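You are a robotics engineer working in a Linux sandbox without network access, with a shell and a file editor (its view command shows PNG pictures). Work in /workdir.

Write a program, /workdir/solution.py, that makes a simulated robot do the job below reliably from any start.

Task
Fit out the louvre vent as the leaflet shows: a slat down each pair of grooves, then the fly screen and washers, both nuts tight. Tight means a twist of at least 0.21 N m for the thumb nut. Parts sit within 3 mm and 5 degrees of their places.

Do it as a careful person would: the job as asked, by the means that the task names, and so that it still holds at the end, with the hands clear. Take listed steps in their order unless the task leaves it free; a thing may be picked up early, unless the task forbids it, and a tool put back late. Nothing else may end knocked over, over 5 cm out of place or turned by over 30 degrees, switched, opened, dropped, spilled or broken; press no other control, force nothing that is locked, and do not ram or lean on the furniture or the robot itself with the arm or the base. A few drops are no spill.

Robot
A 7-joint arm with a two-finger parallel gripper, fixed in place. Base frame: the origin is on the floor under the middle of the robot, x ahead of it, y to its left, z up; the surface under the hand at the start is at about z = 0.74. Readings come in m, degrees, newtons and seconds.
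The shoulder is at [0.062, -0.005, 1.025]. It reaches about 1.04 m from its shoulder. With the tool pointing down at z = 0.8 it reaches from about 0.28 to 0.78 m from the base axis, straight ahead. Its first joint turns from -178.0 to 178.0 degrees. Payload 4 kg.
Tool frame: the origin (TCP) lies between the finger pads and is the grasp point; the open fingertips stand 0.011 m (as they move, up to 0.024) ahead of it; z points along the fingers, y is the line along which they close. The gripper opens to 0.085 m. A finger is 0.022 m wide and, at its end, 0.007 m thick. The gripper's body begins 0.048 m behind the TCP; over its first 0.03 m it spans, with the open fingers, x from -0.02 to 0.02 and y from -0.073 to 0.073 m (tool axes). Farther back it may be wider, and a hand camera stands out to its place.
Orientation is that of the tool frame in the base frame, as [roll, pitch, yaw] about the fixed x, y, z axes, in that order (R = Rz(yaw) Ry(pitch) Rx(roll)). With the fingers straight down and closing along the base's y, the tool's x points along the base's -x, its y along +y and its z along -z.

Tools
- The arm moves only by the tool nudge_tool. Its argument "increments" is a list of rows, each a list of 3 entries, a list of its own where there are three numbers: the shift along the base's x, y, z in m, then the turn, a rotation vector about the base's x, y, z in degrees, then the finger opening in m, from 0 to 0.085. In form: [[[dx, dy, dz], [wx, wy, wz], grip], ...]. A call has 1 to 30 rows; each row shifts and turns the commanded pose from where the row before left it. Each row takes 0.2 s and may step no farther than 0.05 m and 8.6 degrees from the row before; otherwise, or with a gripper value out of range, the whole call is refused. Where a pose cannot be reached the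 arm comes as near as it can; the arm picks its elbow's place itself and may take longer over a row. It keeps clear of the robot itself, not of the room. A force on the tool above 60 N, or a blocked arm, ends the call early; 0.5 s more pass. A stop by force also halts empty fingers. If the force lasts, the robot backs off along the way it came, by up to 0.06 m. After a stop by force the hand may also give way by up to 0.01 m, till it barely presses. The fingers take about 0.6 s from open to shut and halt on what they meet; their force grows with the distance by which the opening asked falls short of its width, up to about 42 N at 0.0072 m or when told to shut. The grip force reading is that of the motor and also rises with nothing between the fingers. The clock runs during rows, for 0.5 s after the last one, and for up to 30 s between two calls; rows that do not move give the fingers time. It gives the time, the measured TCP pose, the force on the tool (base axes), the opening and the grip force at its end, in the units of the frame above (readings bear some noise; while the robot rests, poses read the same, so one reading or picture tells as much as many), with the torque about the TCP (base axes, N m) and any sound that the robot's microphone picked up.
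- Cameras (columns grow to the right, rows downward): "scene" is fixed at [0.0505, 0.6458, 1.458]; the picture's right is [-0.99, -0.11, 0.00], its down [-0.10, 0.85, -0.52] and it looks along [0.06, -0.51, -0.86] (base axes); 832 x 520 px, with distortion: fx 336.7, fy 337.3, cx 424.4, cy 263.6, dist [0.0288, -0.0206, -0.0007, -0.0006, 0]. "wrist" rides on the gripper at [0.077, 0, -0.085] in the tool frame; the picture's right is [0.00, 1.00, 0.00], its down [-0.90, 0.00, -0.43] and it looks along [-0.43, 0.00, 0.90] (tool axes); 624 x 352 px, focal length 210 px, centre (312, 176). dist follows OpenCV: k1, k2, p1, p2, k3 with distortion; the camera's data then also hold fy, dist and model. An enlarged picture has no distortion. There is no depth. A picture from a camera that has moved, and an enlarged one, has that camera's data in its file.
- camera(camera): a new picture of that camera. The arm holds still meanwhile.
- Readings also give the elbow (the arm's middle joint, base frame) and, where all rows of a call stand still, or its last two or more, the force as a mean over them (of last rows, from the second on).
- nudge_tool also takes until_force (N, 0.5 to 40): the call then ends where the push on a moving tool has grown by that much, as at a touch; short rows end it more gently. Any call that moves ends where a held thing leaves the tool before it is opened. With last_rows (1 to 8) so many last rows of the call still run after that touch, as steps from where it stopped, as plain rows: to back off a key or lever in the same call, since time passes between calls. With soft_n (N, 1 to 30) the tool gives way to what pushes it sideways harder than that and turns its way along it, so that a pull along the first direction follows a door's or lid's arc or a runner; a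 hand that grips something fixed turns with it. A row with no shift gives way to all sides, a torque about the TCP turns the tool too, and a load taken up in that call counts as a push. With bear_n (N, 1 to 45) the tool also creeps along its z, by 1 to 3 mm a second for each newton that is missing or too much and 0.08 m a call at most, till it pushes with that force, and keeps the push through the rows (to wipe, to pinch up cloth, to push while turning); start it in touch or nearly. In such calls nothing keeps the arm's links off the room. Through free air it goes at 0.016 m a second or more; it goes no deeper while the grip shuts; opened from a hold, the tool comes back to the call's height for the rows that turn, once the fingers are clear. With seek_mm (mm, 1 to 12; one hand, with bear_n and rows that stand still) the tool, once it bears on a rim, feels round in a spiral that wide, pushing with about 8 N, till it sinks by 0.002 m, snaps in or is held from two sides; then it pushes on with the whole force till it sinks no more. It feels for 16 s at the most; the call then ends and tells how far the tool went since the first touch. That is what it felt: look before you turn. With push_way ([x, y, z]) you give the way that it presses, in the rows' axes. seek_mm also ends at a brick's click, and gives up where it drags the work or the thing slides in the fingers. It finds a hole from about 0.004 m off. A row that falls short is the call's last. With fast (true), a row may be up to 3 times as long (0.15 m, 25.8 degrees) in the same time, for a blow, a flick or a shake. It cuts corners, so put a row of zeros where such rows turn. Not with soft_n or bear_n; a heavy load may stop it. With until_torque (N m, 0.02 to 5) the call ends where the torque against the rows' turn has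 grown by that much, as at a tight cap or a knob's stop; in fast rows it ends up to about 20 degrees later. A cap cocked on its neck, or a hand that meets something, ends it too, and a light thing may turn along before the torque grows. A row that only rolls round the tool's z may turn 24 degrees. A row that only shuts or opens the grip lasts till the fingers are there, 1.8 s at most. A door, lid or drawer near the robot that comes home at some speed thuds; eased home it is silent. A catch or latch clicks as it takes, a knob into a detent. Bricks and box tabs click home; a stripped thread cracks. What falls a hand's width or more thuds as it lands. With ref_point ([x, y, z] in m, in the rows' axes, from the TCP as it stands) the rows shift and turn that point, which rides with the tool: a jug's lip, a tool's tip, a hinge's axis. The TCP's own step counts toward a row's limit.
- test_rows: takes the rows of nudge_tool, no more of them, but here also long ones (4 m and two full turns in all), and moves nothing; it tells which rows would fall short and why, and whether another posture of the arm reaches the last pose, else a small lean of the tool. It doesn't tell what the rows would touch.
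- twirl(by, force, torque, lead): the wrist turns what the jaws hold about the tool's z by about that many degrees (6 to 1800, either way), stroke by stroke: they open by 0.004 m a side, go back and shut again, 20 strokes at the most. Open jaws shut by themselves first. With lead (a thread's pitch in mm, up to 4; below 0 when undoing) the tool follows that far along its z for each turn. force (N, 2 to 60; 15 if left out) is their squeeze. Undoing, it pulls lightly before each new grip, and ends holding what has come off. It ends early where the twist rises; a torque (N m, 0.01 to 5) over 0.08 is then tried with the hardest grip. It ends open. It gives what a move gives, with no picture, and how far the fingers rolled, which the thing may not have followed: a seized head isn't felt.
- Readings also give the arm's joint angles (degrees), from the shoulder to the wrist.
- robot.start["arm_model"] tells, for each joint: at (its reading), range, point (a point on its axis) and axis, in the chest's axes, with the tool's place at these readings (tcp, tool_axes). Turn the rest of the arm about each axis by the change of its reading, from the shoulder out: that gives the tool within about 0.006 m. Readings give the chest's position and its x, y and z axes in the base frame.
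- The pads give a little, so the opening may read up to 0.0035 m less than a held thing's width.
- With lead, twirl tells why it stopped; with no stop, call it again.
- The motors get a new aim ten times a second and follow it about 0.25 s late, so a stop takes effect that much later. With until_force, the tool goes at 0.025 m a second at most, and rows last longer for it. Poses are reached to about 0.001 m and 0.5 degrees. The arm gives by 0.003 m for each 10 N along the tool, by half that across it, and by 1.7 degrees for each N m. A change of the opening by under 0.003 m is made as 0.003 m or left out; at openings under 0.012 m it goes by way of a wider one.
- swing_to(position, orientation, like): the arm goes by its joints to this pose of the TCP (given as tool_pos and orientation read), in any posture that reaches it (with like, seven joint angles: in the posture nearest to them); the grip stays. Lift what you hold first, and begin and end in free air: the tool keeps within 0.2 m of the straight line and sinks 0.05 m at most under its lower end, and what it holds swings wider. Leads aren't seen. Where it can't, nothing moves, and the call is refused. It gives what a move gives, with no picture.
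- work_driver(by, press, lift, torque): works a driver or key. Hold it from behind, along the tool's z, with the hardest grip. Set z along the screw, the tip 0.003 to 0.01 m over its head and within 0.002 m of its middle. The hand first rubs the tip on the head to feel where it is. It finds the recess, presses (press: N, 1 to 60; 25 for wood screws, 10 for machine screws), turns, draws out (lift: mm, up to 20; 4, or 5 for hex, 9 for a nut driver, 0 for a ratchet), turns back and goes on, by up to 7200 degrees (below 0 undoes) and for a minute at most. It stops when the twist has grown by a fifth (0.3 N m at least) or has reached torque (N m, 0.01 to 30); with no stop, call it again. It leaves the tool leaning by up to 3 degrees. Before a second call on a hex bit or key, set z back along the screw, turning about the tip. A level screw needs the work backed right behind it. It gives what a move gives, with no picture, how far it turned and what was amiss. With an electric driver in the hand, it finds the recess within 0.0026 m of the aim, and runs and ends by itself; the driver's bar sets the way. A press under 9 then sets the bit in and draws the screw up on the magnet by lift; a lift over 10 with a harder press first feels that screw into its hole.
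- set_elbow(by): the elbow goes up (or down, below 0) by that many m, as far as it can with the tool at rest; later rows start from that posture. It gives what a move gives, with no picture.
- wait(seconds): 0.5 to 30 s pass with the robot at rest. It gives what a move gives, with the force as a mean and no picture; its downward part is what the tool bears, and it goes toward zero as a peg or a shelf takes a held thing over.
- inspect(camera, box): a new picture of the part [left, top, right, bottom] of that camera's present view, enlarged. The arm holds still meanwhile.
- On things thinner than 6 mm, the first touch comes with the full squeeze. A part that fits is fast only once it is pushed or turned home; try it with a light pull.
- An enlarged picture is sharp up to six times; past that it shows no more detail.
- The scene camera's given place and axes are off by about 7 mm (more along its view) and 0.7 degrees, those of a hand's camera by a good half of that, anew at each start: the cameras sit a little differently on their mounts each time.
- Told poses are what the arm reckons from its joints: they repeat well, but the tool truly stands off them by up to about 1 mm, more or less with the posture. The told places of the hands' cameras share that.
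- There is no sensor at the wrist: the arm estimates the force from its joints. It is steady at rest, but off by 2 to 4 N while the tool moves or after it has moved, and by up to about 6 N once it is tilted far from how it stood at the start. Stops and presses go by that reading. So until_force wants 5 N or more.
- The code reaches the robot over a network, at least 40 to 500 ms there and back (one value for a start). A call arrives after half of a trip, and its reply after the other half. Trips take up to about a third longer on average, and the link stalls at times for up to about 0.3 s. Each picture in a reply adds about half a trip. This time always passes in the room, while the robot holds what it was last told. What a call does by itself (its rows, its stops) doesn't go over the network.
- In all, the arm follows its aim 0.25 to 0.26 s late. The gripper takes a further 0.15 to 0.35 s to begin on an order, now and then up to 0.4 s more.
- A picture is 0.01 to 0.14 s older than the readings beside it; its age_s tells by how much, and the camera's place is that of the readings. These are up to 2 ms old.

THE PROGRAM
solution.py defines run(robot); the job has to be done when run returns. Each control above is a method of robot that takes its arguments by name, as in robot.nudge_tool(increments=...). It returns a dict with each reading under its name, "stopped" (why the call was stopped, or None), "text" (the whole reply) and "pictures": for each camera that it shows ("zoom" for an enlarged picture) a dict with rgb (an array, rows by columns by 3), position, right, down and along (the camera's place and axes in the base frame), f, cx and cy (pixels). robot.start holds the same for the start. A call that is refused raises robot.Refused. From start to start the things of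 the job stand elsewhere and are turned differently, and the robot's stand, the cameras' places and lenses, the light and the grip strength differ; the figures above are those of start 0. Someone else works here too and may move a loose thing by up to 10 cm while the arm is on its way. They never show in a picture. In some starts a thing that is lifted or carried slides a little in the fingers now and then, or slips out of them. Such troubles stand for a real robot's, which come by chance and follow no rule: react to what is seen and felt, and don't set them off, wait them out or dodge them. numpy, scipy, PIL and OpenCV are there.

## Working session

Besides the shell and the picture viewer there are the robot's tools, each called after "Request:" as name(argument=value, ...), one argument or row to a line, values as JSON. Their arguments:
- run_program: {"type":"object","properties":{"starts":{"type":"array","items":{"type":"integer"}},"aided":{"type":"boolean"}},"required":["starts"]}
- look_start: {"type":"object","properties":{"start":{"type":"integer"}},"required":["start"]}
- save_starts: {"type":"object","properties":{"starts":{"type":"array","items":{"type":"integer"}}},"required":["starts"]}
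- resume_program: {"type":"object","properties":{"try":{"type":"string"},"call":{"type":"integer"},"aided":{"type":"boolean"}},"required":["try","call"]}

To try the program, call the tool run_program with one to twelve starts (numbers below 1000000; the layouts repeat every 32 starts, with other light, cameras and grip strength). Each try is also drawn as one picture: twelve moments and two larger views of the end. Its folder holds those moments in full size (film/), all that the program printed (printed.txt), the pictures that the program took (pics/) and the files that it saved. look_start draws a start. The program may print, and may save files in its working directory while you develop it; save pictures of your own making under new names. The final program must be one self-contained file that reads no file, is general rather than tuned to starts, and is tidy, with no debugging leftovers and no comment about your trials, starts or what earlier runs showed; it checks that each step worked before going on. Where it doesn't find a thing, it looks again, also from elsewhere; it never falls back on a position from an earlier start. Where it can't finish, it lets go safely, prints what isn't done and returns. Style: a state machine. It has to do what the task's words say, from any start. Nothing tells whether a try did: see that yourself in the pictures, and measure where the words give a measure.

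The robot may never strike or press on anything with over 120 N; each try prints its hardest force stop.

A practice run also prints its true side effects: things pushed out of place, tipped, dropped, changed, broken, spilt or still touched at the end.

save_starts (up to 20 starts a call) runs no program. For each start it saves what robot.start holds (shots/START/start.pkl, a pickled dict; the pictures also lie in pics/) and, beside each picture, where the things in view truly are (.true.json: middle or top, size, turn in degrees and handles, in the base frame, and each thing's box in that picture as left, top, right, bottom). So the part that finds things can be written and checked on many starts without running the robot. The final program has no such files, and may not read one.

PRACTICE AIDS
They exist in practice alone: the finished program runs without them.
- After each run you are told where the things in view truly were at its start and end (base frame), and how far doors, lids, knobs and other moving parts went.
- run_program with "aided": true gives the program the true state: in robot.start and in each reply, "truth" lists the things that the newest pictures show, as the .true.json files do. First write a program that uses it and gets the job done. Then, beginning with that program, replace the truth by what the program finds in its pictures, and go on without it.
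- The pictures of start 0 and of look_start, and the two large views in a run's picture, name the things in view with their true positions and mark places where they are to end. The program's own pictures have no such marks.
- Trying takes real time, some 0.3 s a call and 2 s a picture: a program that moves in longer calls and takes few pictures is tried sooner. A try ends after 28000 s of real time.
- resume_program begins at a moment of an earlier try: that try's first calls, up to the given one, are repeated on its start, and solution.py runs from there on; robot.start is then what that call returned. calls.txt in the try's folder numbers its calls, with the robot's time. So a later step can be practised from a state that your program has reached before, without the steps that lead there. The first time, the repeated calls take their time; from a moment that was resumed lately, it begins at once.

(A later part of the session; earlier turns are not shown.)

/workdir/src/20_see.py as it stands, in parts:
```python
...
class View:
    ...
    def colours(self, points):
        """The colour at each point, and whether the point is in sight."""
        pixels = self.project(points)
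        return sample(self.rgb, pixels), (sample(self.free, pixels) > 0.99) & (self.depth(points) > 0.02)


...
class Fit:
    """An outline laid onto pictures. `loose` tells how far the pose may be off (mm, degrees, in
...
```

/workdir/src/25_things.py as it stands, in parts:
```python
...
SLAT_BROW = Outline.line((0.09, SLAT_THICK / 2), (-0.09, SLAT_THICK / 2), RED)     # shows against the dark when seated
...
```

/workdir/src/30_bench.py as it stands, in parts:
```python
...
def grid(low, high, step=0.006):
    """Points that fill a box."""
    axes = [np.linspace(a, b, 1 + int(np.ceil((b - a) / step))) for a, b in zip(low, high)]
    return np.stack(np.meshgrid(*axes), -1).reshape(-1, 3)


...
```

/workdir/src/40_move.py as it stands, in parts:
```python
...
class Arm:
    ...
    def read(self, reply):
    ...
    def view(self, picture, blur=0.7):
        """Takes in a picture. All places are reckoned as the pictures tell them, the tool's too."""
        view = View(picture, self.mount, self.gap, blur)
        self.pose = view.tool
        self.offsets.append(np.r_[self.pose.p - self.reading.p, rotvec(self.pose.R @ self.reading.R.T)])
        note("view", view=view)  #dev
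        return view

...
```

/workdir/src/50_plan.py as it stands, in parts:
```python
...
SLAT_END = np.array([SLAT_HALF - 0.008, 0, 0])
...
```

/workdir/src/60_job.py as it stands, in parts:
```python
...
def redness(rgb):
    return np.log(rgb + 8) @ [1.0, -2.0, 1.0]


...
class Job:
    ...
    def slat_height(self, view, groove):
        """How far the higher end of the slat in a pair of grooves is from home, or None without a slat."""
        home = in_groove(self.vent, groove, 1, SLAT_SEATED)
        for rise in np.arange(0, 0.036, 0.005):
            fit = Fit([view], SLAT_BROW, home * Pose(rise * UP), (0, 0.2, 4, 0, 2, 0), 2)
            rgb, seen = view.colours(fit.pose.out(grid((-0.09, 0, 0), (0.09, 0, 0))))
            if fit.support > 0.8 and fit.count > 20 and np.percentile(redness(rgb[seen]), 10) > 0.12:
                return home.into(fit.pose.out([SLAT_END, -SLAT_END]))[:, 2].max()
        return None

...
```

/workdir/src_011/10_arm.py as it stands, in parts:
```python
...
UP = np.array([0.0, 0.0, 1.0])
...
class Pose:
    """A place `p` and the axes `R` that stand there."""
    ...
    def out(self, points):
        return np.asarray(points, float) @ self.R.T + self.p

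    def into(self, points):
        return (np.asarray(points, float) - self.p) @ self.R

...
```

```bash
cd /workdir && sed -n 255,335p src/60_job.py; cat src/25_things.py src/30_bench.py
```

```text
    def take_slat(self):
        arm = self.arm
        plan = self.plan = SlatPlan(arm, self.vent, self.grooves_filled.index(False), self.slats)
        note("plan", plan.groove, plan.name, plan.side, plan.depth, plan.dev)  #dev
        over = (plan.slat * plan.take).shifted(0.05 * UP)
        ahead = SLAT_HALF - plan.take.out(CAMERA.p)[0] - 0.17 * max(0.0, plan.grip.R[0, 2] - 0.55)
        places = [over.shifted(share * ahead * plan.slat.R[:, 0]) for share in (1, 0.6, 0.3, 0)]
        arm.travel(next(pose for pose in places if pose is places[-1] or arm.kin.posture(pose, over)[1] > 6), over)
        arm.jaws(SLAT_OPENING)
        wide = arm.look()
        found = search([wide], SLAT, plan.slat.p, 0.02, plan.slat.yaw + np.arange(-3, 3.1, 0.5), 0.0015)
        fit = found and Fit([wide], SLAT, found[0][1], LEVEL, 2.5)
        if not fit or fit.support < 0.7:
            raise Setback("the slat is not where it was")
        views = [wide, arm.zoom(fit.pose.out(SLAT_END))]
        fit = Fit(views, SLAT, fit.pose, LEVEL, 2)
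        if fit.support < 0.7 or fit.doubt[0] > 0.2:
            raise Setback("the slat is not where it was")
        slat, take = fit.pose, fit.pose * plan.take
        arm.move(take.shifted(0.03 * UP), stride=0.02)
        if not (arm.move(take, until_force=8) and arm.settle(take, 0.0005)):
            raise Setback("the fingers met something over the slat")
        last = [arm.look(), arm.zoom(slat.out(SLAT_END))]
        if Fit(last, SLAT, slat, (1, 1, 0, 0, 0, 0.5), 2).support < 0.7:
            raise Setback("the slat is not where it was")
        self.grip_slat(Fit(views + last, SLAT, slat, (2, 2, 0.7, 0, 0, 1), 1.5).pose)
        self.bench.remove(plan.name)
        del self.slats[plan.name]
        self.along, self.regrips = 0.0, 0
        return self.picked_up(self.insert_slat, SLAT_LIFT * arm.held.R[:, 2])

    def grip_slat(self, slat):
        """Shuts the fingers on a slat that stands level between them at a known height."""
        arm = self.arm
        arm.jaws(0.0)
        if not 0.003 < arm.gap < 0.009:
            raise Setback("the fingers did not close on the slat")
        held = arm.pose.inverse() * slat
        along = unit(held.R[:, 0] * [1, 0, 1])
        arm.load = (Pose(held.p * [1, 0, 1], np.c_[along, [0, -1, 0], np.cross(along, [0, -1, 0])]), SLAT_BOX)
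        arm.hold(arm.held * Pose([self.slat_end() or 0.0, 0, 0]))

    def slat_end(self):
        """How much farther out than reckoned the held slat's end shows, as it does when it rises."""
        arm = self.arm
        view = arm.zoom(arm.held.out(SLAT_END))
        fits = (Fit([view], SLAT, arm.held * Pose([x, 0, 0]), (5, 1, 0, 0, 0, 0), 4) for x in (0, -0.006, 0.006))
        return next((arm.held.into(fit.pose.p)[0] for fit in fits if fit.doubt[0] < 0.1 and fit.support > 0.6), None)

    def insert_slat(self):
        arm, plan = self.arm, self.plan

        def hand(depth):
            return arm.carrying(in_groove(self.vent, plan.groove, plan.side, depth, self.along))

        arm.travel(*map(arm.carrying, way_into_groove(self.vent, plan.groove, plan.side)))
        self.measure_vent()
        shift = self.slat_end()
        note("slat shift", shift and shift * 1e3)  #dev
        if shift is None or abs(shift) > SLAT_STIRRED:
            return self.square_slat
        arm.move(hand(-0.012), until_force=10)
        self.measure_vent()
        arm.move(hand(-0.005), until_force=10)
        arm.settle(hand(-0.005), point=arm.load[0].out([0, 0, -SLAT_WIDE]))
        deepest = release_depth(self.bench, self.vent, plan.groove, plan.side, arm.load[0].inverse())
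        for depth, stirred in ((0.008, SLAT_STIRRED), (max(deepest, 0.02), 2 * SLAT_STIRRED)):
            arm.move(hand(depth), until_force=12)
            reached = -in_groove(self.vent, plan.groove, plan.side, 0).into(arm.held.p)[2]
            rise = self.slat_end()
            note("enter", self.along * 1e3, depth, "at", reached * 1e3, "rise", rise and rise * 1e3, arm.force)  #dev
            if rise is None or abs(rise) > stirred or reached < 0.6 * depth:
                if rise and abs(rise) > stirred:       # the end that lands on the vent's face tips up
                    self.along = np.clip(self.along - 0.0007 * np.sign(rise), -0.002, 0.002)
                arm.move(hand(-0.025))
                arm.step(0.025 * UP)
                return self.square_slat
        away = hand(-0.012)
        arm.release(SLAT_RELEASE)
        arm.move(away)
        arm.step(0.03 * UP)
# ---------------------------------------------------------------- the things' outlines

def vent_outline():
    """The top face: its rim, its opening and the grooves' mouths."""
    u, v = VENT_INNER
    edges = [((u, v), (u, -v)), ((-u, -v), (-u, v))]
    left = []
    for start, end in zip(GROOVE_U + 0.0073, np.r_[GROOVE_U[1:] - 0.0073, u]):
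        left += [((start - 0.008, GROOVE_END), (start, GROOVE_END)), ((start, GROOVE_END), (start, v)),
                 ((start, v), (end, v))]
    edges += left + [((b[0], -b[1]), (a[0], -a[1])) for a, b in left]
    return sum((Outline.line(a, b, BRIGHT, VENT_HEIGHT) for a, b in edges),
               Outline.rectangle(VENT_OUTER, BRIGHT, VENT_HEIGHT))


def screen_outline():
    outline = Outline.rectangle((SCREEN_HALF,) * 2, GREEN, SCREEN_THICK)
    for side in (1, -1):
        outline += Outline.rectangle((0.107, 0.0475), GREEN, SCREEN_THICK, (0, side * 0.0555), hole=True)
    return outline


def slat_outline():
    """The slat's upper edge face; x runs along the slat and z up its width."""
    x, y = SLAT_HALF, SLAT_THICK / 2
    outline = Outline.line((-x, -y), (x, -y), RED) + Outline.line((x, y), (-x, y), RED)
    for side in (1, -1):
        outline += Outline.line((side * x, -side * y), (side * x, side * y), RED, step=0.0006, margin=0.0015)
    return outline


def leaflet_outline():
    """The leaflet's lower edge, along y, and the foot of its sides."""
    rise = 0.10 * np.array([np.sin(np.radians(LEAFLET_LEAN)), 0, np.cos(np.radians(LEAFLET_LEAN))])
    left, right = np.array([0, LEAFLET_HALF, 0]), np.array([0, -LEAFLET_HALF, 0])
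    return (Outline.line(left, right, BRIGHT) + Outline.line(right, right + rise, BRIGHT)
            + Outline.line(left + rise, left, BRIGHT))


VENT, SCREEN, SLAT, LEAFLET = vent_outline(), screen_outline(), slat_outline(), leaflet_outline()
SLAT_BROW = Outline.line((0.09, SLAT_THICK / 2), (-0.09, SLAT_THICK / 2), RED)     # shows against the dark when seated
STUD_TIP = Outline.circle(0.002, ANY)
LEVEL = (10, 10, 0, 0, 0, 4)                   # a thing that lies level may be off in plan only
VENT_RIM = Outline.rectangle(VENT_OUTER, BRIGHT, VENT_HEIGHT)
SCREEN_HOLES = (Outline.circle(0.00375, BRIGHT, centre=(0, STUD_V[0], 0), hole=True)
                + Outline.circle(0.00375, BRIGHT, centre=(0, STUD_V[1], 0), hole=True))


class Ring:
    """A kind of part that goes onto a stud. Its pose is that of the middle of its top face."""

    def __init__(self, name, radius, sides, hole, head, height, colour, squeeze, rest):
        self.name, self.radius, self.height = name, radius, height
        self.head = head                       # the height of the part that is gripped
        self.pitch = 360 / sides               # it looks the same when turned by this
        self.squeeze = squeeze                 # the opening asked of the jaws
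        self.rest = rest                       # its top over the vent, when it has been set on the stud
        self.opening = 2 * radius + 0.014
        self.disc = Outline.circle(radius - 0.0002, colour)
        self.outline = (Outline.circle(radius, ANY, head, sides=sides) + Outline.circle(hole, ANY, hole=True)
                        + Outline.circle(radius, ANY, -head, (0, 0, -head), sides=sides))
        self.box = np.array([[-radius, -radius, -height], [radius, radius, 0]])
        self.body = np.vstack([self.disc.points, self.disc.points - head * UP, [[0, 0, 0]]])

    def turns(self, pose):
        """The poses from which a fit finds how the sides stand."""
        return [pose * Pose.flat(0, 0, 0, yaw) for yaw in (0, -10, 10)[:1 + 2 * (self.pitch > 10)]]


WASHER = Ring("washer", 0.011, 48, 0.0035, 0.008, 0.008, DARK, squeeze=0.018, rest=0.016)
NUT = Ring("nut", 0.015, 12, 0.0033, 0.011, 0.016, YELLOW, squeeze=0.0, rest=0.038)
NUT_HOME = 0.032                               # the nut's top over the vent, when run down
NUT_TORQUE = 0.3
# ---------------------------------------------------------------- what stands on the bench

def grid(low, high, step=0.006):
    """Points that fill a box."""
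    axes = [np.linspace(a, b, 1 + int(np.ceil((b - a) / step))) for a, b in zip(low, high)]
    return np.stack(np.meshgrid(*axes), -1).reshape(-1, 3)


def vent_body():
    (u, v), (inner_u, inner_v) = VENT_OUTER, VENT_INNER
    top = grid((-u, -v, 0), (u, v, 0))
    rim = Outline.rectangle(VENT_OUTER, ANY).points
    return np.vstack([top[(abs(top[:, 0]) > inner_u) | (abs(top[:, 1]) > inner_v)],
                      Outline.rectangle(VENT_INNER, ANY).points, rim - 0.02 * UP, rim - 0.04 * UP]
                     + [grid((-0.003, v - 0.003, 0), (0.003, v + 0.003, STUD_HEIGHT)) for v in STUD_V])


VENT_BODY = vent_body()
SLAT_BOX = np.array([[-SLAT_HALF, -SLAT_THICK / 2, -SLAT_WIDE], [SLAT_HALF, SLAT_THICK / 2, 0]])
SCREEN_BOX = np.array([[-SCREEN_HALF, -SCREEN_HALF, -SCREEN_THICK], [SCREEN_HALF, SCREEN_HALF, 0]])
SCREEN_BARS = [np.array([[x0, y0, -SCREEN_THICK], [x1, y1, 0.0]]) for x0, y0, x1, y1 in [
    (-0.125, -0.125, 0.125, -0.103), (-0.125, 0.103, 0.125, 0.125), (-0.125, -0.008, 0.125, 0.008),
    (-0.125, -0.125, -0.107, 0.125), (0.107, -0.125, 0.125, 0.125)]]
HANDLE_BOX = np.array([[-HANDLE_HALF[0], -HANDLE_HALF[1], 0], [*HANDLE_HALF, HANDLE_HEIGHT]])
SCREEN_BODY = np.vstack([grid(SCREEN_BOX[0] * [1, 1, 0], SCREEN_BOX[1], 0.012), grid(*HANDLE_BOX)])
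LEAFLET_BODY = grid((0, -LEAFLET_HALF, 0), (0, LEAFLET_HALF, LEAFLET_LENGTH), 0.012) @ turn("y", LEAFLET_LEAN).T


class Bench:
    """The things found so far, as points that the hand keeps clear of."""

    def __init__(self, shoulder):
        self.table = TABLE_Z
        ring = Outline.circle(0.05, ANY).points[::3] + shoulder
        self.bodies = {"robot": np.vstack([ring + z * UP for z in np.arange(-0.28, 0.06, 0.02)])}

    def put(self, name, pose, body):
        self.bodies[name] = pose.out(body)

    def remove(self, prefix):
        self.bodies = {name: body for name, body in self.bodies.items() if not name.startswith(prefix)}

    def points(self, *ignored):
        return np.vstack([body for name, body in self.bodies.items() if name not in ignored])

    def clearance(self, pose, boxes, points, table=True):
        """How far boxes that ride with a pose stay from the points and, if asked, the table."""
        local = pose.into(points).astype(np.float32)
        local = local[((local > boxes.min((0, 1)) - 0.05) & (local < boxes.max((0, 1)) + 0.05)).all(1)]
        middle, half = boxes.mean(1), (boxes[:, 1] - boxes[:, 0]) / 2
        outside = np.maximum(abs(local[:, None] - middle.astype(np.float32)) - half.astype(np.float32), 0)
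        nearest = np.sqrt(np.min(np.einsum("nbk,nbk->nb", outside, outside), initial=0.05 ** 2))
        lowest = np.min(pose.out(middle)[:, 2] - half @ abs(pose.R[2]))
        return min(nearest, lowest - self.table) if table else nearest
```

```bash
cd /workdir && cat src/40_move.py src/50_plan.py shim.py build.py t18.py
```

```text
# ---------------------------------------------------------------- moving and looking

class Setback(Exception):
    """A step did not go as planned."""


class Arm:
    """The robot's controls, and its latest readings."""

    def __init__(self, robot):
        self.robot = robot
        self.kin = Kinematics(robot.start)
        self.bench = Bench(self.kin.shoulder)
        self.mount = np.zeros(6)
        self.load = None                       # the held thing: its pose in the tool's axes, and its box
        self.offsets = [np.zeros(6)]           # of the tool's readings from the places told with the pictures
        self.read(robot.start)
        self.grip = min(self.gap, 0.085)
        self.wide = self.view(robot.start["pictures"]["wrist"])

    def read(self, reply):
        self.reading = Pose(reply["tool_pos"], turn("xyz", reply["orientation"]))
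        offset = np.median(self.offsets, 0)
        self.pose = Pose(self.reading.p + offset[:3], from_rotvec(offset[3:]) @ self.reading.R)
        self.joints = np.array(reply["joint angles"])
        self.gap = reply["finger_gap"]
        self.force = np.array(reply["contact_force"])
        self.stopped = reply["stopped"]
        if self.load and (self.gap < self.grip + 0.0005 or "left the tool" in (self.stopped or "")):
            self.load = None
            raise Setback("the part slipped out of the fingers")
        return not self.stopped

    # -- short straight moves; each tells whether it ran to its end

    def step(self, shift, spin=(0, 0, 0), stride=0.012, **options):
        count = int(max(1, np.ceil(np.linalg.norm(shift) / stride), np.ceil(np.linalg.norm(spin) / 5)))
        row = [(np.array(shift) / count).tolist(), (np.array(spin) / count).tolist(), float(self.grip)]
        return all(self.read(self.robot.nudge_tool(increments=[row] * min(30, count - done), **options))
                   for done in range(0, count, 30))

    def move(self, goal, share=1.0, **options):
        shift, spin = goal.p - self.pose.p, rotvec(goal.R @ self.pose.R.T)
        return self.step(share * shift, share * spin, **options) and self.is_at(goal)

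    def is_at(self, goal):
        return np.linalg.norm(goal.p - self.pose.p) < 0.005 and np.linalg.norm(rotvec(goal.R @ self.pose.R.T)) < 3

    def settle(self, goal, within=0.0003, point=(0, 0, 0)):
        """Works off what friction leaves of a move, until a point of the tool is where it should be."""
        for _ in range(6):
            if (np.linalg.norm(goal.out(point) - self.pose.out(point)) < within
                    and np.linalg.norm(rotvec(goal.R @ self.pose.R.T)) < within * 800):
                break
            if not self.move(goal, 0.6):
                return False
        return True

    def jaws(self, opening):
        self.grip = opening
        self.step((0, 0, 0))
        if abs(self.gap - opening) > 0.0015:
            self.read(self.robot.wait(seconds=0.5))

    def release(self, opening):
        self.load = None
        self.jaws(opening)

    @property
    def held(self):
        """Where the held thing is."""
        return self.pose * self.load[0]

    def hold(self, pose, box=None):
        """Notes where the held thing is found to be."""
        self.load = (self.pose.inverse() * pose, self.load[1] if box is None else box)

    def carrying(self, pose):
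        """The tool's pose that puts the held thing at a pose."""
        return pose * self.load[0].inverse()

    # -- long moves

    def clearance(self, pose, points):
        """Room round the hand and its load at a pose."""
        room = self.bench.clearance(pose, hand_boxes(self.gap), points)
        if self.load:
            room = min(room, self.bench.clearance(pose * self.load[0], self.load[1][None], points))
        return room

    def detours(self, goal):
        """Rows of poses toward a goal: straight, then ever higher, and nearer to or farther from the robot."""
        first, last = (Rotation.from_matrix(pose.R * [1, -1, -1]).as_euler("ZXY", degrees=True)
                       for pose in (self.pose, goal))
        change = wrap(last - first)
        for lift, out in [(0, 0), (0.03, 0), (0.03, 0.04), (0.07, 0), (0.07, 0.06), (0.07, -0.06), (0.13, 0),
                          (0.13, 0.09), (0.13, -0.1), (0.2, 0), (0.2, -0.15), (0.3, -0.1)]:
            for swept in (change + [full, 0, 0] for full in (0, -360, 360) if abs(change[0] + full) < 420):
                shares = np.linspace(0, 1, 4 + int(np.abs(swept).max() / 25 + np.linalg.norm(goal.p - self.pose.p) / 0.2))
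                if lift:
                    shares = np.r_[0, np.linspace(0.03, 0.97, len(shares)), 1]
                poses = []
                for share in shares[1:-1]:
                    p = self.pose.p + share * (goal.p - self.pose.p) + lift * UP
                    poses.append(Pose(p + out * np.sin(np.pi * share) * along_bearing(self.kin.azimuth(p)),
                                      turn("ZXY", first + share * swept) * [1, -1, -1]))
                yield [self.pose, *poses, goal]

    def smoothest(self, poses, beyond):
        """The postures through a row of poses that turn the joints least and end well, with their cost."""
        ways, costs = [[self.joints]], np.zeros(1)
        for pose in poses:
            q, slack = self.kin.choices(pose, *(beyond if pose is poses[-1] else ()))
            jump = np.abs(q[:, None] - [way[-1] for way in ways])
            total = np.where(jump.max(2) < 60, costs + 0.02 * jump.sum(2), np.inf)
            ways = [ways[i] + [posture] for i, posture in zip(total.argmin(1), q)]
            costs = np.where(slack > 2, total.min(1) + 0.3 * np.maximum(8 - slack, 0), np.inf)
        costs -= self.kin.merit(slack)
        return costs.min(), ways[costs.argmin()]

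    def route(self, goal, *beyond):
        """Poses and postures by which the hand and its load get to a goal with room round them."""
        points = self.bench.points()
        rooms = [self.clearance(pose, points) for pose in (self.pose, goal)]

        def is_clear(a, b):
            return np.abs(b - a).max() < 60 and all(
                self.clearance(self.kin.tool(q), points)
                > min(0.025, *(room - 0.004 + 0.0004 * np.abs(q - end).max() for end, room in zip((way[0], way[-1]), rooms)))
                for q in np.linspace(a, b, 3 + int(np.abs(b - a).max() / 3))[1:])

        ways = [(*self.smoothest(poses[1:], beyond), poses) for poses in self.detours(goal)]
        for cost, way, poses in sorted(ways, key=lambda way: way[0]):
            if np.isfinite(cost) and all(map(is_clear, way, way[1:])):
                stops = [0]
                for i in range(1, len(way) - 1):
                    if not is_clear(way[stops[-1]], way[i + 1]):
                        stops.append(i)
                return [(poses[i], way[i]) for i in stops[1:] + [-1]]
        return None

    def travel(self, goal, *beyond):
        """Goes through free air to a pose, in a posture that also suits the poses beyond it."""
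        route = self.route(goal, *beyond)
        if not route:
            raise Setback("no clear way to the next place")
        self.follow(route)

    def follow(self, route):
        for pose, q in route:
            self.swing(pose, q)
        note("travel", pose.p, "q", np.round(q).astype(int), "legs", len(route), "off", int(abs(self.joints - q).max()))  #dev

    def swing(self, goal, posture):
        angles = Rotation.from_matrix(goal.R).as_euler("xyz", degrees=True)
        try:
            arrived = self.read(self.robot.swing_to(position=goal.p.tolist(), orientation=angles.tolist(),
                                                    like=posture.tolist()))
        except self.robot.Refused:
            note("swing refused", self.joints, posture)  #dev
            arrived = self.move(goal, stride=0.025)
        if not (arrived and self.is_at(goal)):
            raise Setback("a move was cut short")

    # -- pictures

    def view_from(self, point, distance, heading, tilt=0.0):
        """The tool's pose from which a point shows above the fingers, `tilt` degrees off straight down."""
        axes = hand_axes(heading, CAMERA_LEAN + tilt - 14)
        return Pose(point - distance * hand_axes(heading, tilt)[:, 2] - axes @ CAMERA.p, axes)

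    def can_stand(self, pose):
        return self.kin.posture(pose)[1] > 8 and self.clearance(pose, self.bench.points()) > 0.03

    def look_at(self, point, distance, *headings):
        """Goes to where the camera looks down on a point as nearly as it can, and takes a picture."""
        outward = self.kin.azimuth(point)
        for tilt, heading in itertools.product((0, 10, -10, 20, -20, 30), (*headings, outward)):
            pose = self.view_from(point, distance, heading, tilt)
            route = self.can_stand(pose) and self.route(pose)
            if route:
                self.follow(route)
                return self.look()
        raise Setback("no place to look from")

    def view(self, picture, blur=0.7):
        """Takes in a picture. All places are reckoned as the pictures tell them, the tool's too."""
        view = View(picture, self.mount, self.gap, blur)
        self.pose = view.tool
        self.offsets.append(np.r_[self.pose.p - self.reading.p, rotvec(self.pose.R @ self.reading.R.T)])
        note("view", view=view)  #dev
        return view

    def look(self, blur=0.7):
        return self.view(self.robot.camera(camera="wrist")["pictures"]["wrist"], blur)

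    def zoom(self, point, times=6.0):
        """An enlarged picture round a point."""
        half = self.wide.size / times / 2
        middle = np.clip(self.wide.project(point, (self.pose * CAMERA).adjusted(self.mount)), half, self.wide.size - half)
        box = np.round([*(middle - half), *(middle + half)]).astype(int).tolist()
        return self.view(self.robot.inspect(camera="wrist", box=box)["pictures"]["zoom"])
# ---------------------------------------------------------------- choosing grips

SLAT_OPENING = 0.022
SLAT_RELEASE = 0.013
SLAT_BITE = 0.016                              # how far the pads reach over a slat's edge
SLAT_LIFT = 0.08
SLAT_END = np.array([SLAT_HALF - 0.008, 0, 0])
SLAT_STAND = 0.1325                            # u where the vent's top face is broad enough to stand a slat on
SLAT_STIRRED = 0.0004                          # a held slat whose end shows this far off has moved
SLAT_SEATED = 0.0575                           # its lower edge down the groove, when home


def in_groove(vent, groove, side, depth, along=0.0):
    """A slat with its x toward `side` of v and its lower edge `depth` down a pair of grooves."""
    mouth = Pose([GROOVE_U[groove], 0, 0], turn("y", -GROOVE_TILT) @ turn("z", 90 * side))
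    return vent * mouth * Pose([along, 0, SLAT_WIDE - depth])


def way_into_groove(vent, groove, side):
    """A slat clear over the studs, then just over the mouths, then well down the grooves."""
    over = in_groove(vent, groove, side, -0.012)
    return over.shifted(0.035 * UP), over, in_groove(vent, groove, side, 0.03)


def slat_grip(lean, offset):
    """The tool's pose in a slat's axes. Leaning along the slat takes the wrist off the robot's body."""
    axes = hand_axes(0, lean)
    return Pose([-offset, 0, fingertip(0) * -axes[2, 2] + 0.011 * abs(axes[2, 0]) - SLAT_BITE], axes)


def release_depth(bench, vent, groove, side, grip):
    """How deep the hand can take a slat, or 0 if that is not deep enough."""
    points = bench.points()
    return next((depth for depth in np.arange(0.036, 0.019, -0.002) if bench.clearance(
        in_groove(vent, groove, side, depth) * grip, hand_boxes(SLAT_RELEASE), points) > 0.002), 0)


class SlatPlan:
    """Which slat goes into a groove, and how it is held."""

    def __init__(self, arm, vent, groove, slats):
        kin, bench = arm.kin, arm.bench
        best = -np.inf
        for lean, offset in itertools.product(range(20, 61, 5), (0.0, 0.02, 0.04, 0.06)):
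            if offset > 0.002 * (lean - 20):   # the slat's far end has to stay in the picture
                continue
            grip, puts, takes = slat_grip(lean, offset), [], []
            for side in (1, -1):
                q, slack = kin.posture(*(pose * grip for pose in way_into_groove(vent, groove, side)))
                depth = slack > 4 and release_depth(bench, vent, groove, side, grip)
                if depth:
                    puts.append((min(slack, 16) + 400 * depth, q, side, depth))
            for (name, slat), flip in itertools.product(slats.items() if puts else (), (0, 180)):
                slat = slat * Pose.flat(0, 0, 0, flip)
                outward = np.sign(slat.R[:, 1] @ (slat.p - kin.shoulder))
                for cant in (0, 3, 6, 9, 12):  # a slat at the edge of reach is taken a little askew
                    take = slat * Pose([0, 0, -0.008], turn("x", outward * cant)) * Pose([0, 0, 0.008]) * grip
                    q, slack = kin.posture(take, take * Pose(SLAT_LIFT * UP @ grip.R))
                    if slack > 8:
                        if bench.clearance(take, hand_boxes(SLAT_OPENING), bench.points(name)) > 0.004:
                            takes.append((min(slack, 16) - 3 * cant, q, name, slat, slat.inverse() * take))
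                        break
            for put, take in itertools.product(puts, takes):
                merit = put[0] + take[0] - 0.02 * np.abs(put[1] - take[1]).sum() - 60 * offset - 0.1 * lean
                if merit > best:
                    best = merit
                    self.grip, self.groove = grip, groove
                    self.side, self.depth = put[2:]
                    self.name, self.slat, self.take = take[2:]
                    self.dev = (lean, offset, put[0] - 400 * put[3], take[0], np.abs(put[1] - take[1]).max())  #dev
        if best == -np.inf:
            raise Setback("no slat can be brought to its grooves")


def ring_grip(kind, lean):
    """The tool's pose in a ring's axes, with the pads' lowest corner just over the ring's underside."""
    axes = hand_axes(0, lean)
    corner = axes @ [-0.011 * np.sign(lean), 0, fingertip(2 * kind.radius)]
    inset = -np.sign(lean) * max(0.005, 0.011 - 0.0004 * abs(lean))
    return Pose([inset, 0, 0.002 - kind.height] - corner, axes)


def on_stud(vent, stud, height, heading=0.0):
    return Pose.flat(*vent.out([0, STUD_V[stud], height]), heading)


def plan_ring(arm, vent, kind, name, ring, stud):
    """The ring's pose with a side toward each pad, the tool's pose in its axes, and its heading on the stud."""
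    kin, bench = arm.kin, arm.bench
    hand, points = hand_boxes(kind.opening), bench.points(name)
    for lean in (0, 8, -8, 16, 24, -16, 32):
        grip, takes, puts = ring_grip(kind, lean), [], []
        for turned in np.arange(0, 360, max(kind.pitch, 15)):
            pose = ring * Pose.flat(0, 0, 0, turned)
            way = [(pose * grip).shifted(rise * UP) for rise in (0.09, 0.04, 0.02, 0)]
            slack = kin.posture(*way)[1]
            room = min(bench.clearance(tool, hand, points, table=False) for tool in way) if slack > 6 else 0
            if room > 0.005:
                takes.append((min(slack, 25) + 1500 * min(room, 0.025) - 0.03 * abs(wrap(pose.yaw - kin.azimuth(ring.p))), pose))
        for heading in vent.yaw + np.array([-90, 90]) * np.sign(STUD_V[stud]):
            if kin.posture(*(on_stud(vent, stud, h, heading) * grip for h in (0.09, kind.rest)))[1] > 8:
                puts.append(heading)
        if takes and puts:
            return max(takes, key=lambda take: take[0])[1], grip, puts[0]
    raise Setback(f"the hand has no room round the {kind.name}")
# ---- development logging
import pickle, time, traceback, sys
_L={'f':None,'t':0,'n':0,'views':0,'rec':None}
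def _s(a):
    if isinstance(a,np.ndarray): return '['+' '.join(_s(x) for x in a)+']'
    if isinstance(a,(list,tuple)): return '('+' '.join(_s(x) for x in a)+')'
    if isinstance(a,(float,np.floating)): return '%.4f'%a if abs(a)<1 and _L.get('fine') else '%.2f'%a
    return str(a)
def note(*a,view=None,fit=None):
    if _L['f'] is None: return
    if view is not None: view.n=_L['n']; return
    _L['fine']=a[0] not in('fit',)
    if fit is not None:
        a=a+('views',[v.n for v in fit[0]][-4:],sys._getframe(2).f_code.co_name)
        o=fit[1]; pickle.dump(dict(kind='fit',n=_L['n'],views=[(v.n,v.camera.p,v.camera.R,np.packbits(v.free>0)) for v in fit[0]],outline=(o.points,o.ways,o.colour,o.drop),pose=(fit[2].p,fit[2].R),text=' '.join(map(_s,a))),_L['rec'])
    _L['f'].write('%d %.0fs '%(_L['n'],_L['t'])+' '.join(map(_s,a))+'\n'); _L['f'].flush()
class _Spy:
    def __init__(s,r): s._r=r; s.start=r.start; s.Refused=r.Refused; s._keep('start',{},r.start)
    def _keep(s,name,kw,rep):
        d={k:v for k,v in rep.items() if k!='pictures'}
        d['pictures']={c:dict(p,rgb=cv2.imencode('.png',np.asarray(p['rgb']))[1]) for c,p in (rep.get('pictures') or {}).items()}
        _L['t']=rep.get('time_s',_L['t'])
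        pickle.dump(dict(kind='call',n=_L['n'],name=name,kw=kw,reply=d),_L['rec']); _L['rec'].flush()
        if rep.get('stopped'): note('  stop:',name,rep['stopped'][:150])
    def __getattr__(s,name):
        def call(**kw):
            _L['n']+=1
            try: rep=getattr(s._r,name)(**kw)
            except s._r.Refused as e:
                _L['n']-=1; note('  REFUSED',name,str(e)[:150]); pickle.dump(dict(kind='refused',n=_L['n'],name=name,kw=kw,text=str(e)),_L['rec']); raise
            s._keep(name,kw,rep); return rep
        return call
_run=run
def run(robot):
    _L['f']=open('log.txt','w'); _L['rec']=open('rec.pkl','wb'); t=time.time()
    try: _run(_Spy(robot))
    except Exception: tb=traceback.format_exc(); note('CRASH',tb); print(tb[-300:])
    note('END real',time.time()-t,'cpu',time.process_time())
    _L['f'].close(); _L['rec'].close()
def dev_hook(job,state,trouble):
    if 'slipped' in str(trouble) and _L.get('stop_on_drop',True):
        arm=job.arm; p=arm.pose.p.copy(); job.back_off(); p[2]=0.77
        arm.look_at(p,0.34); arm.look_at(p,0.3,arm.kin.azimuth(p)+70); arm.robot.camera(camera='scene')
        return None
    return state
import glob,sys,re
def source(dev=False,upto='99'):
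    t='\n\n'.join(open(f).read() for f in sorted(glob.glob('/workdir/src/*.py')) if f.split('/')[-1][:2]<=upto)
    if not dev: t=''.join(l for l in t.splitlines(True) if not l.rstrip().endswith('#dev'))
    return t
if __name__=='__main__':
    dev=len(sys.argv)>1
    t=source(dev)
    if dev: t+='\n\n'+open('/workdir/shim.py').read()+''.join('\n'+a for a in sys.argv[2:])+'\n'
    compile(t,'solution.py','exec'); open('/workdir/solution.py','w').write(t); print(len(t.splitlines()),'lines')
from t14 import *
for tag in ['012_start3','012_start6','012_start2','012_start10','012_start1','012_start0']:
    R=load(tag); C=calls(R); m=mount_of(tag)
    for n in [int(l.split()[0]) for l in open(folder(tag)+'/log.txt') if ' groove 0 ' in l]:
        r=[r for r in R if r['kind']=='fit' and 'measure_vent' in r['text'] and r['n']==n-1][0]
        class J: vent=Pose(*r['pose'])
        v=getview(C,n,m); print(tag,n,[ (lambda h: h if h is None else round(h*1e3,1))(Job.slat_height(J,v,g)) for g in range(6)])
```

```bash
cd /workdir && python - <<'E'
import re
p='src/60_job.py'; t=open(p).read()
t=t.replace('''        for rise in np.arange(0, 0.036, 0.005):
            fit = Fit([view], SLAT_BROW, home * Pose(rise * UP), (0, 0.2, 4, 0, 2, 0), 2)
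            rgb, seen = view.colours(fit.pose.out(grid((-0.09, 0, 0), (0.09, 0, 0))))
            if fit.support > 0.8 and fit.count > 20 and np.percentile(redness(rgb[seen]), 10) > 0.12:
                return home.into(fit.pose.out([SLAT_END, -SLAT_END]))[:, 2].max()
''','''        for rise in np.arange(0, 0.026, 0.005):
            fit = Fit([view], SLAT_BROW, home * Pose(rise * UP), (0, 0.2, 4, 0, 2, 0), 2)
            rgb, seen = view.colours(fit.pose.out(grid((-0.09, 0, 0), (0.09, 0, 0))))
            height = home.into(fit.pose.out([SLAT_END, -SLAT_END]))[:, 2].max()
            if fit.support > 0.8 and fit.count > 20 and height < 0.03 and np.percentile(redness(rgb[seen]), 10) > 0.12:
                return height
''')
open(p,'w').write(t)
E
python t18.py 2>&1 | tail -40; python build.py dev
```

```text
012_start3 78 [np.float64(0.2), None, None, None, None, None]
012_start3 161 [np.float64(0.3), np.float64(-0.5), None, None, None, None]
012_start3 207 [np.float64(0.3), np.float64(-0.3), np.float64(-0.3), None, None, None]
012_start3 255 [np.float64(0.2), np.float64(-0.5), np.float64(-0.4), np.float64(-0.2), None, None]
012_start3 297 [np.float64(0.2), np.float64(-0.3), np.float64(-0.3), np.float64(-0.1), np.float64(0.3), None]
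012_start3 348 [np.float64(0.1), np.float64(-0.4), np.float64(-0.4), np.float64(-0.2), np.float64(0.1), np.float64(0.4)]
012_start6 85 [np.float64(-0.1), None, None, None, None, None]
012_start6 133 [np.float64(-0.2), np.float64(-0.3), None, None, None, None]
012_start6 179 [np.float64(-0.1), np.float64(-0.3), np.float64(-0.2), None, None, None]
012_start6 228 [np.float64(-0.1), np.float64(-0.3), np.float64(-0.2), np.float64(-0.0), None, None]
012_start6 270 [np.float64(-0.1), np.float64(-0.1), np.float64(0.2), np.float64(0.5), np.float64(0.8), None]
012_start6 317 [np.float64(-0.1), np.float64(-0.2), np.float64(-0.1), np.float64(0.0), np.float64(0.4), np.float64(0.8)]
012_start2 77 [np.float64(-0.3), None, None, None, None, None]
012_start2 128 [np.float64(-0.3), np.float64(-0.4), None, None, None, None]
012_start2 176 [np.float64(-0.3), np.float64(-0.3), np.float64(-0.2), None, None, None]
012_start2 223 [np.float64(-0.4), np.float64(-0.5), np.float64(-0.3), np.float64(-0.2), None, None]
012_start2 268 [np.float64(-0.2), np.float64(-0.3), np.float64(-0.2), np.float64(0.1), np.float64(0.3), None]
012_start2 311 [np.float64(-0.4), np.float64(-0.5), np.float64(-0.4), np.float64(-0.1), np.float64(-0.0), np.float64(0.3)]
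012_start10 83 [np.float64(-0.4), None, None, None, None, None]
012_start10 134 [np.float64(-0.3), np.float64(-0.3), None, None, None, None]
012_start10 180 [np.float64(-0.3), np.float64(-0.3), np.float64(-0.1), None, None, None]
012_start10 227 [np.float64(-0.3), np.float64(-0.3), np.float64(-0.1), np.float64(0.2), None, None]
012_start10 275 [np.float64(-0.3), np.float64(-0.3), np.float64(-0.1), np.float64(0.2), np.float64(0.3), None]
012_start10 322 [np.float64(-0.4), np.float64(-0.3), np.float64(-0.2), np.float64(0.1), np.float64(0.3), np.float64(0.6)]
012_start1 89 [np.float64(-0.2), None, None, None, None, None]
012_start1 140 [np.float64(-0.2), np.float64(-0.2), None, None, None, None]
012_start1 185 [np.float64(-0.2), np.float64(-0.1), np.float64(0.0), None, None, None]
012_start1 233 [np.float64(-0.2), np.float64(-0.2), np.float64(0.0), np.float64(0.4), None, None]
012_start1 279 [np.float64(-0.2), np.float64(-0.1), np.float64(0.0), np.float64(0.2), np.float64(0.7), None]
012_start1 326 [np.float64(-0.2), np.float64(-0.2), np.float64(0.0), np.float64(0.3), np.float64(0.5), np.float64(1.3)]
012_start0 83 [np.float64(-0.3), None, None, None, None, None]
012_start0 133 [np.float64(-0.2), np.float64(-0.3), None, None, None, None]
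012_start0 252 [np.float64(-0.3), np.float64(-0.4), np.float64(-0.3), None, None, None]
1538 lines
```

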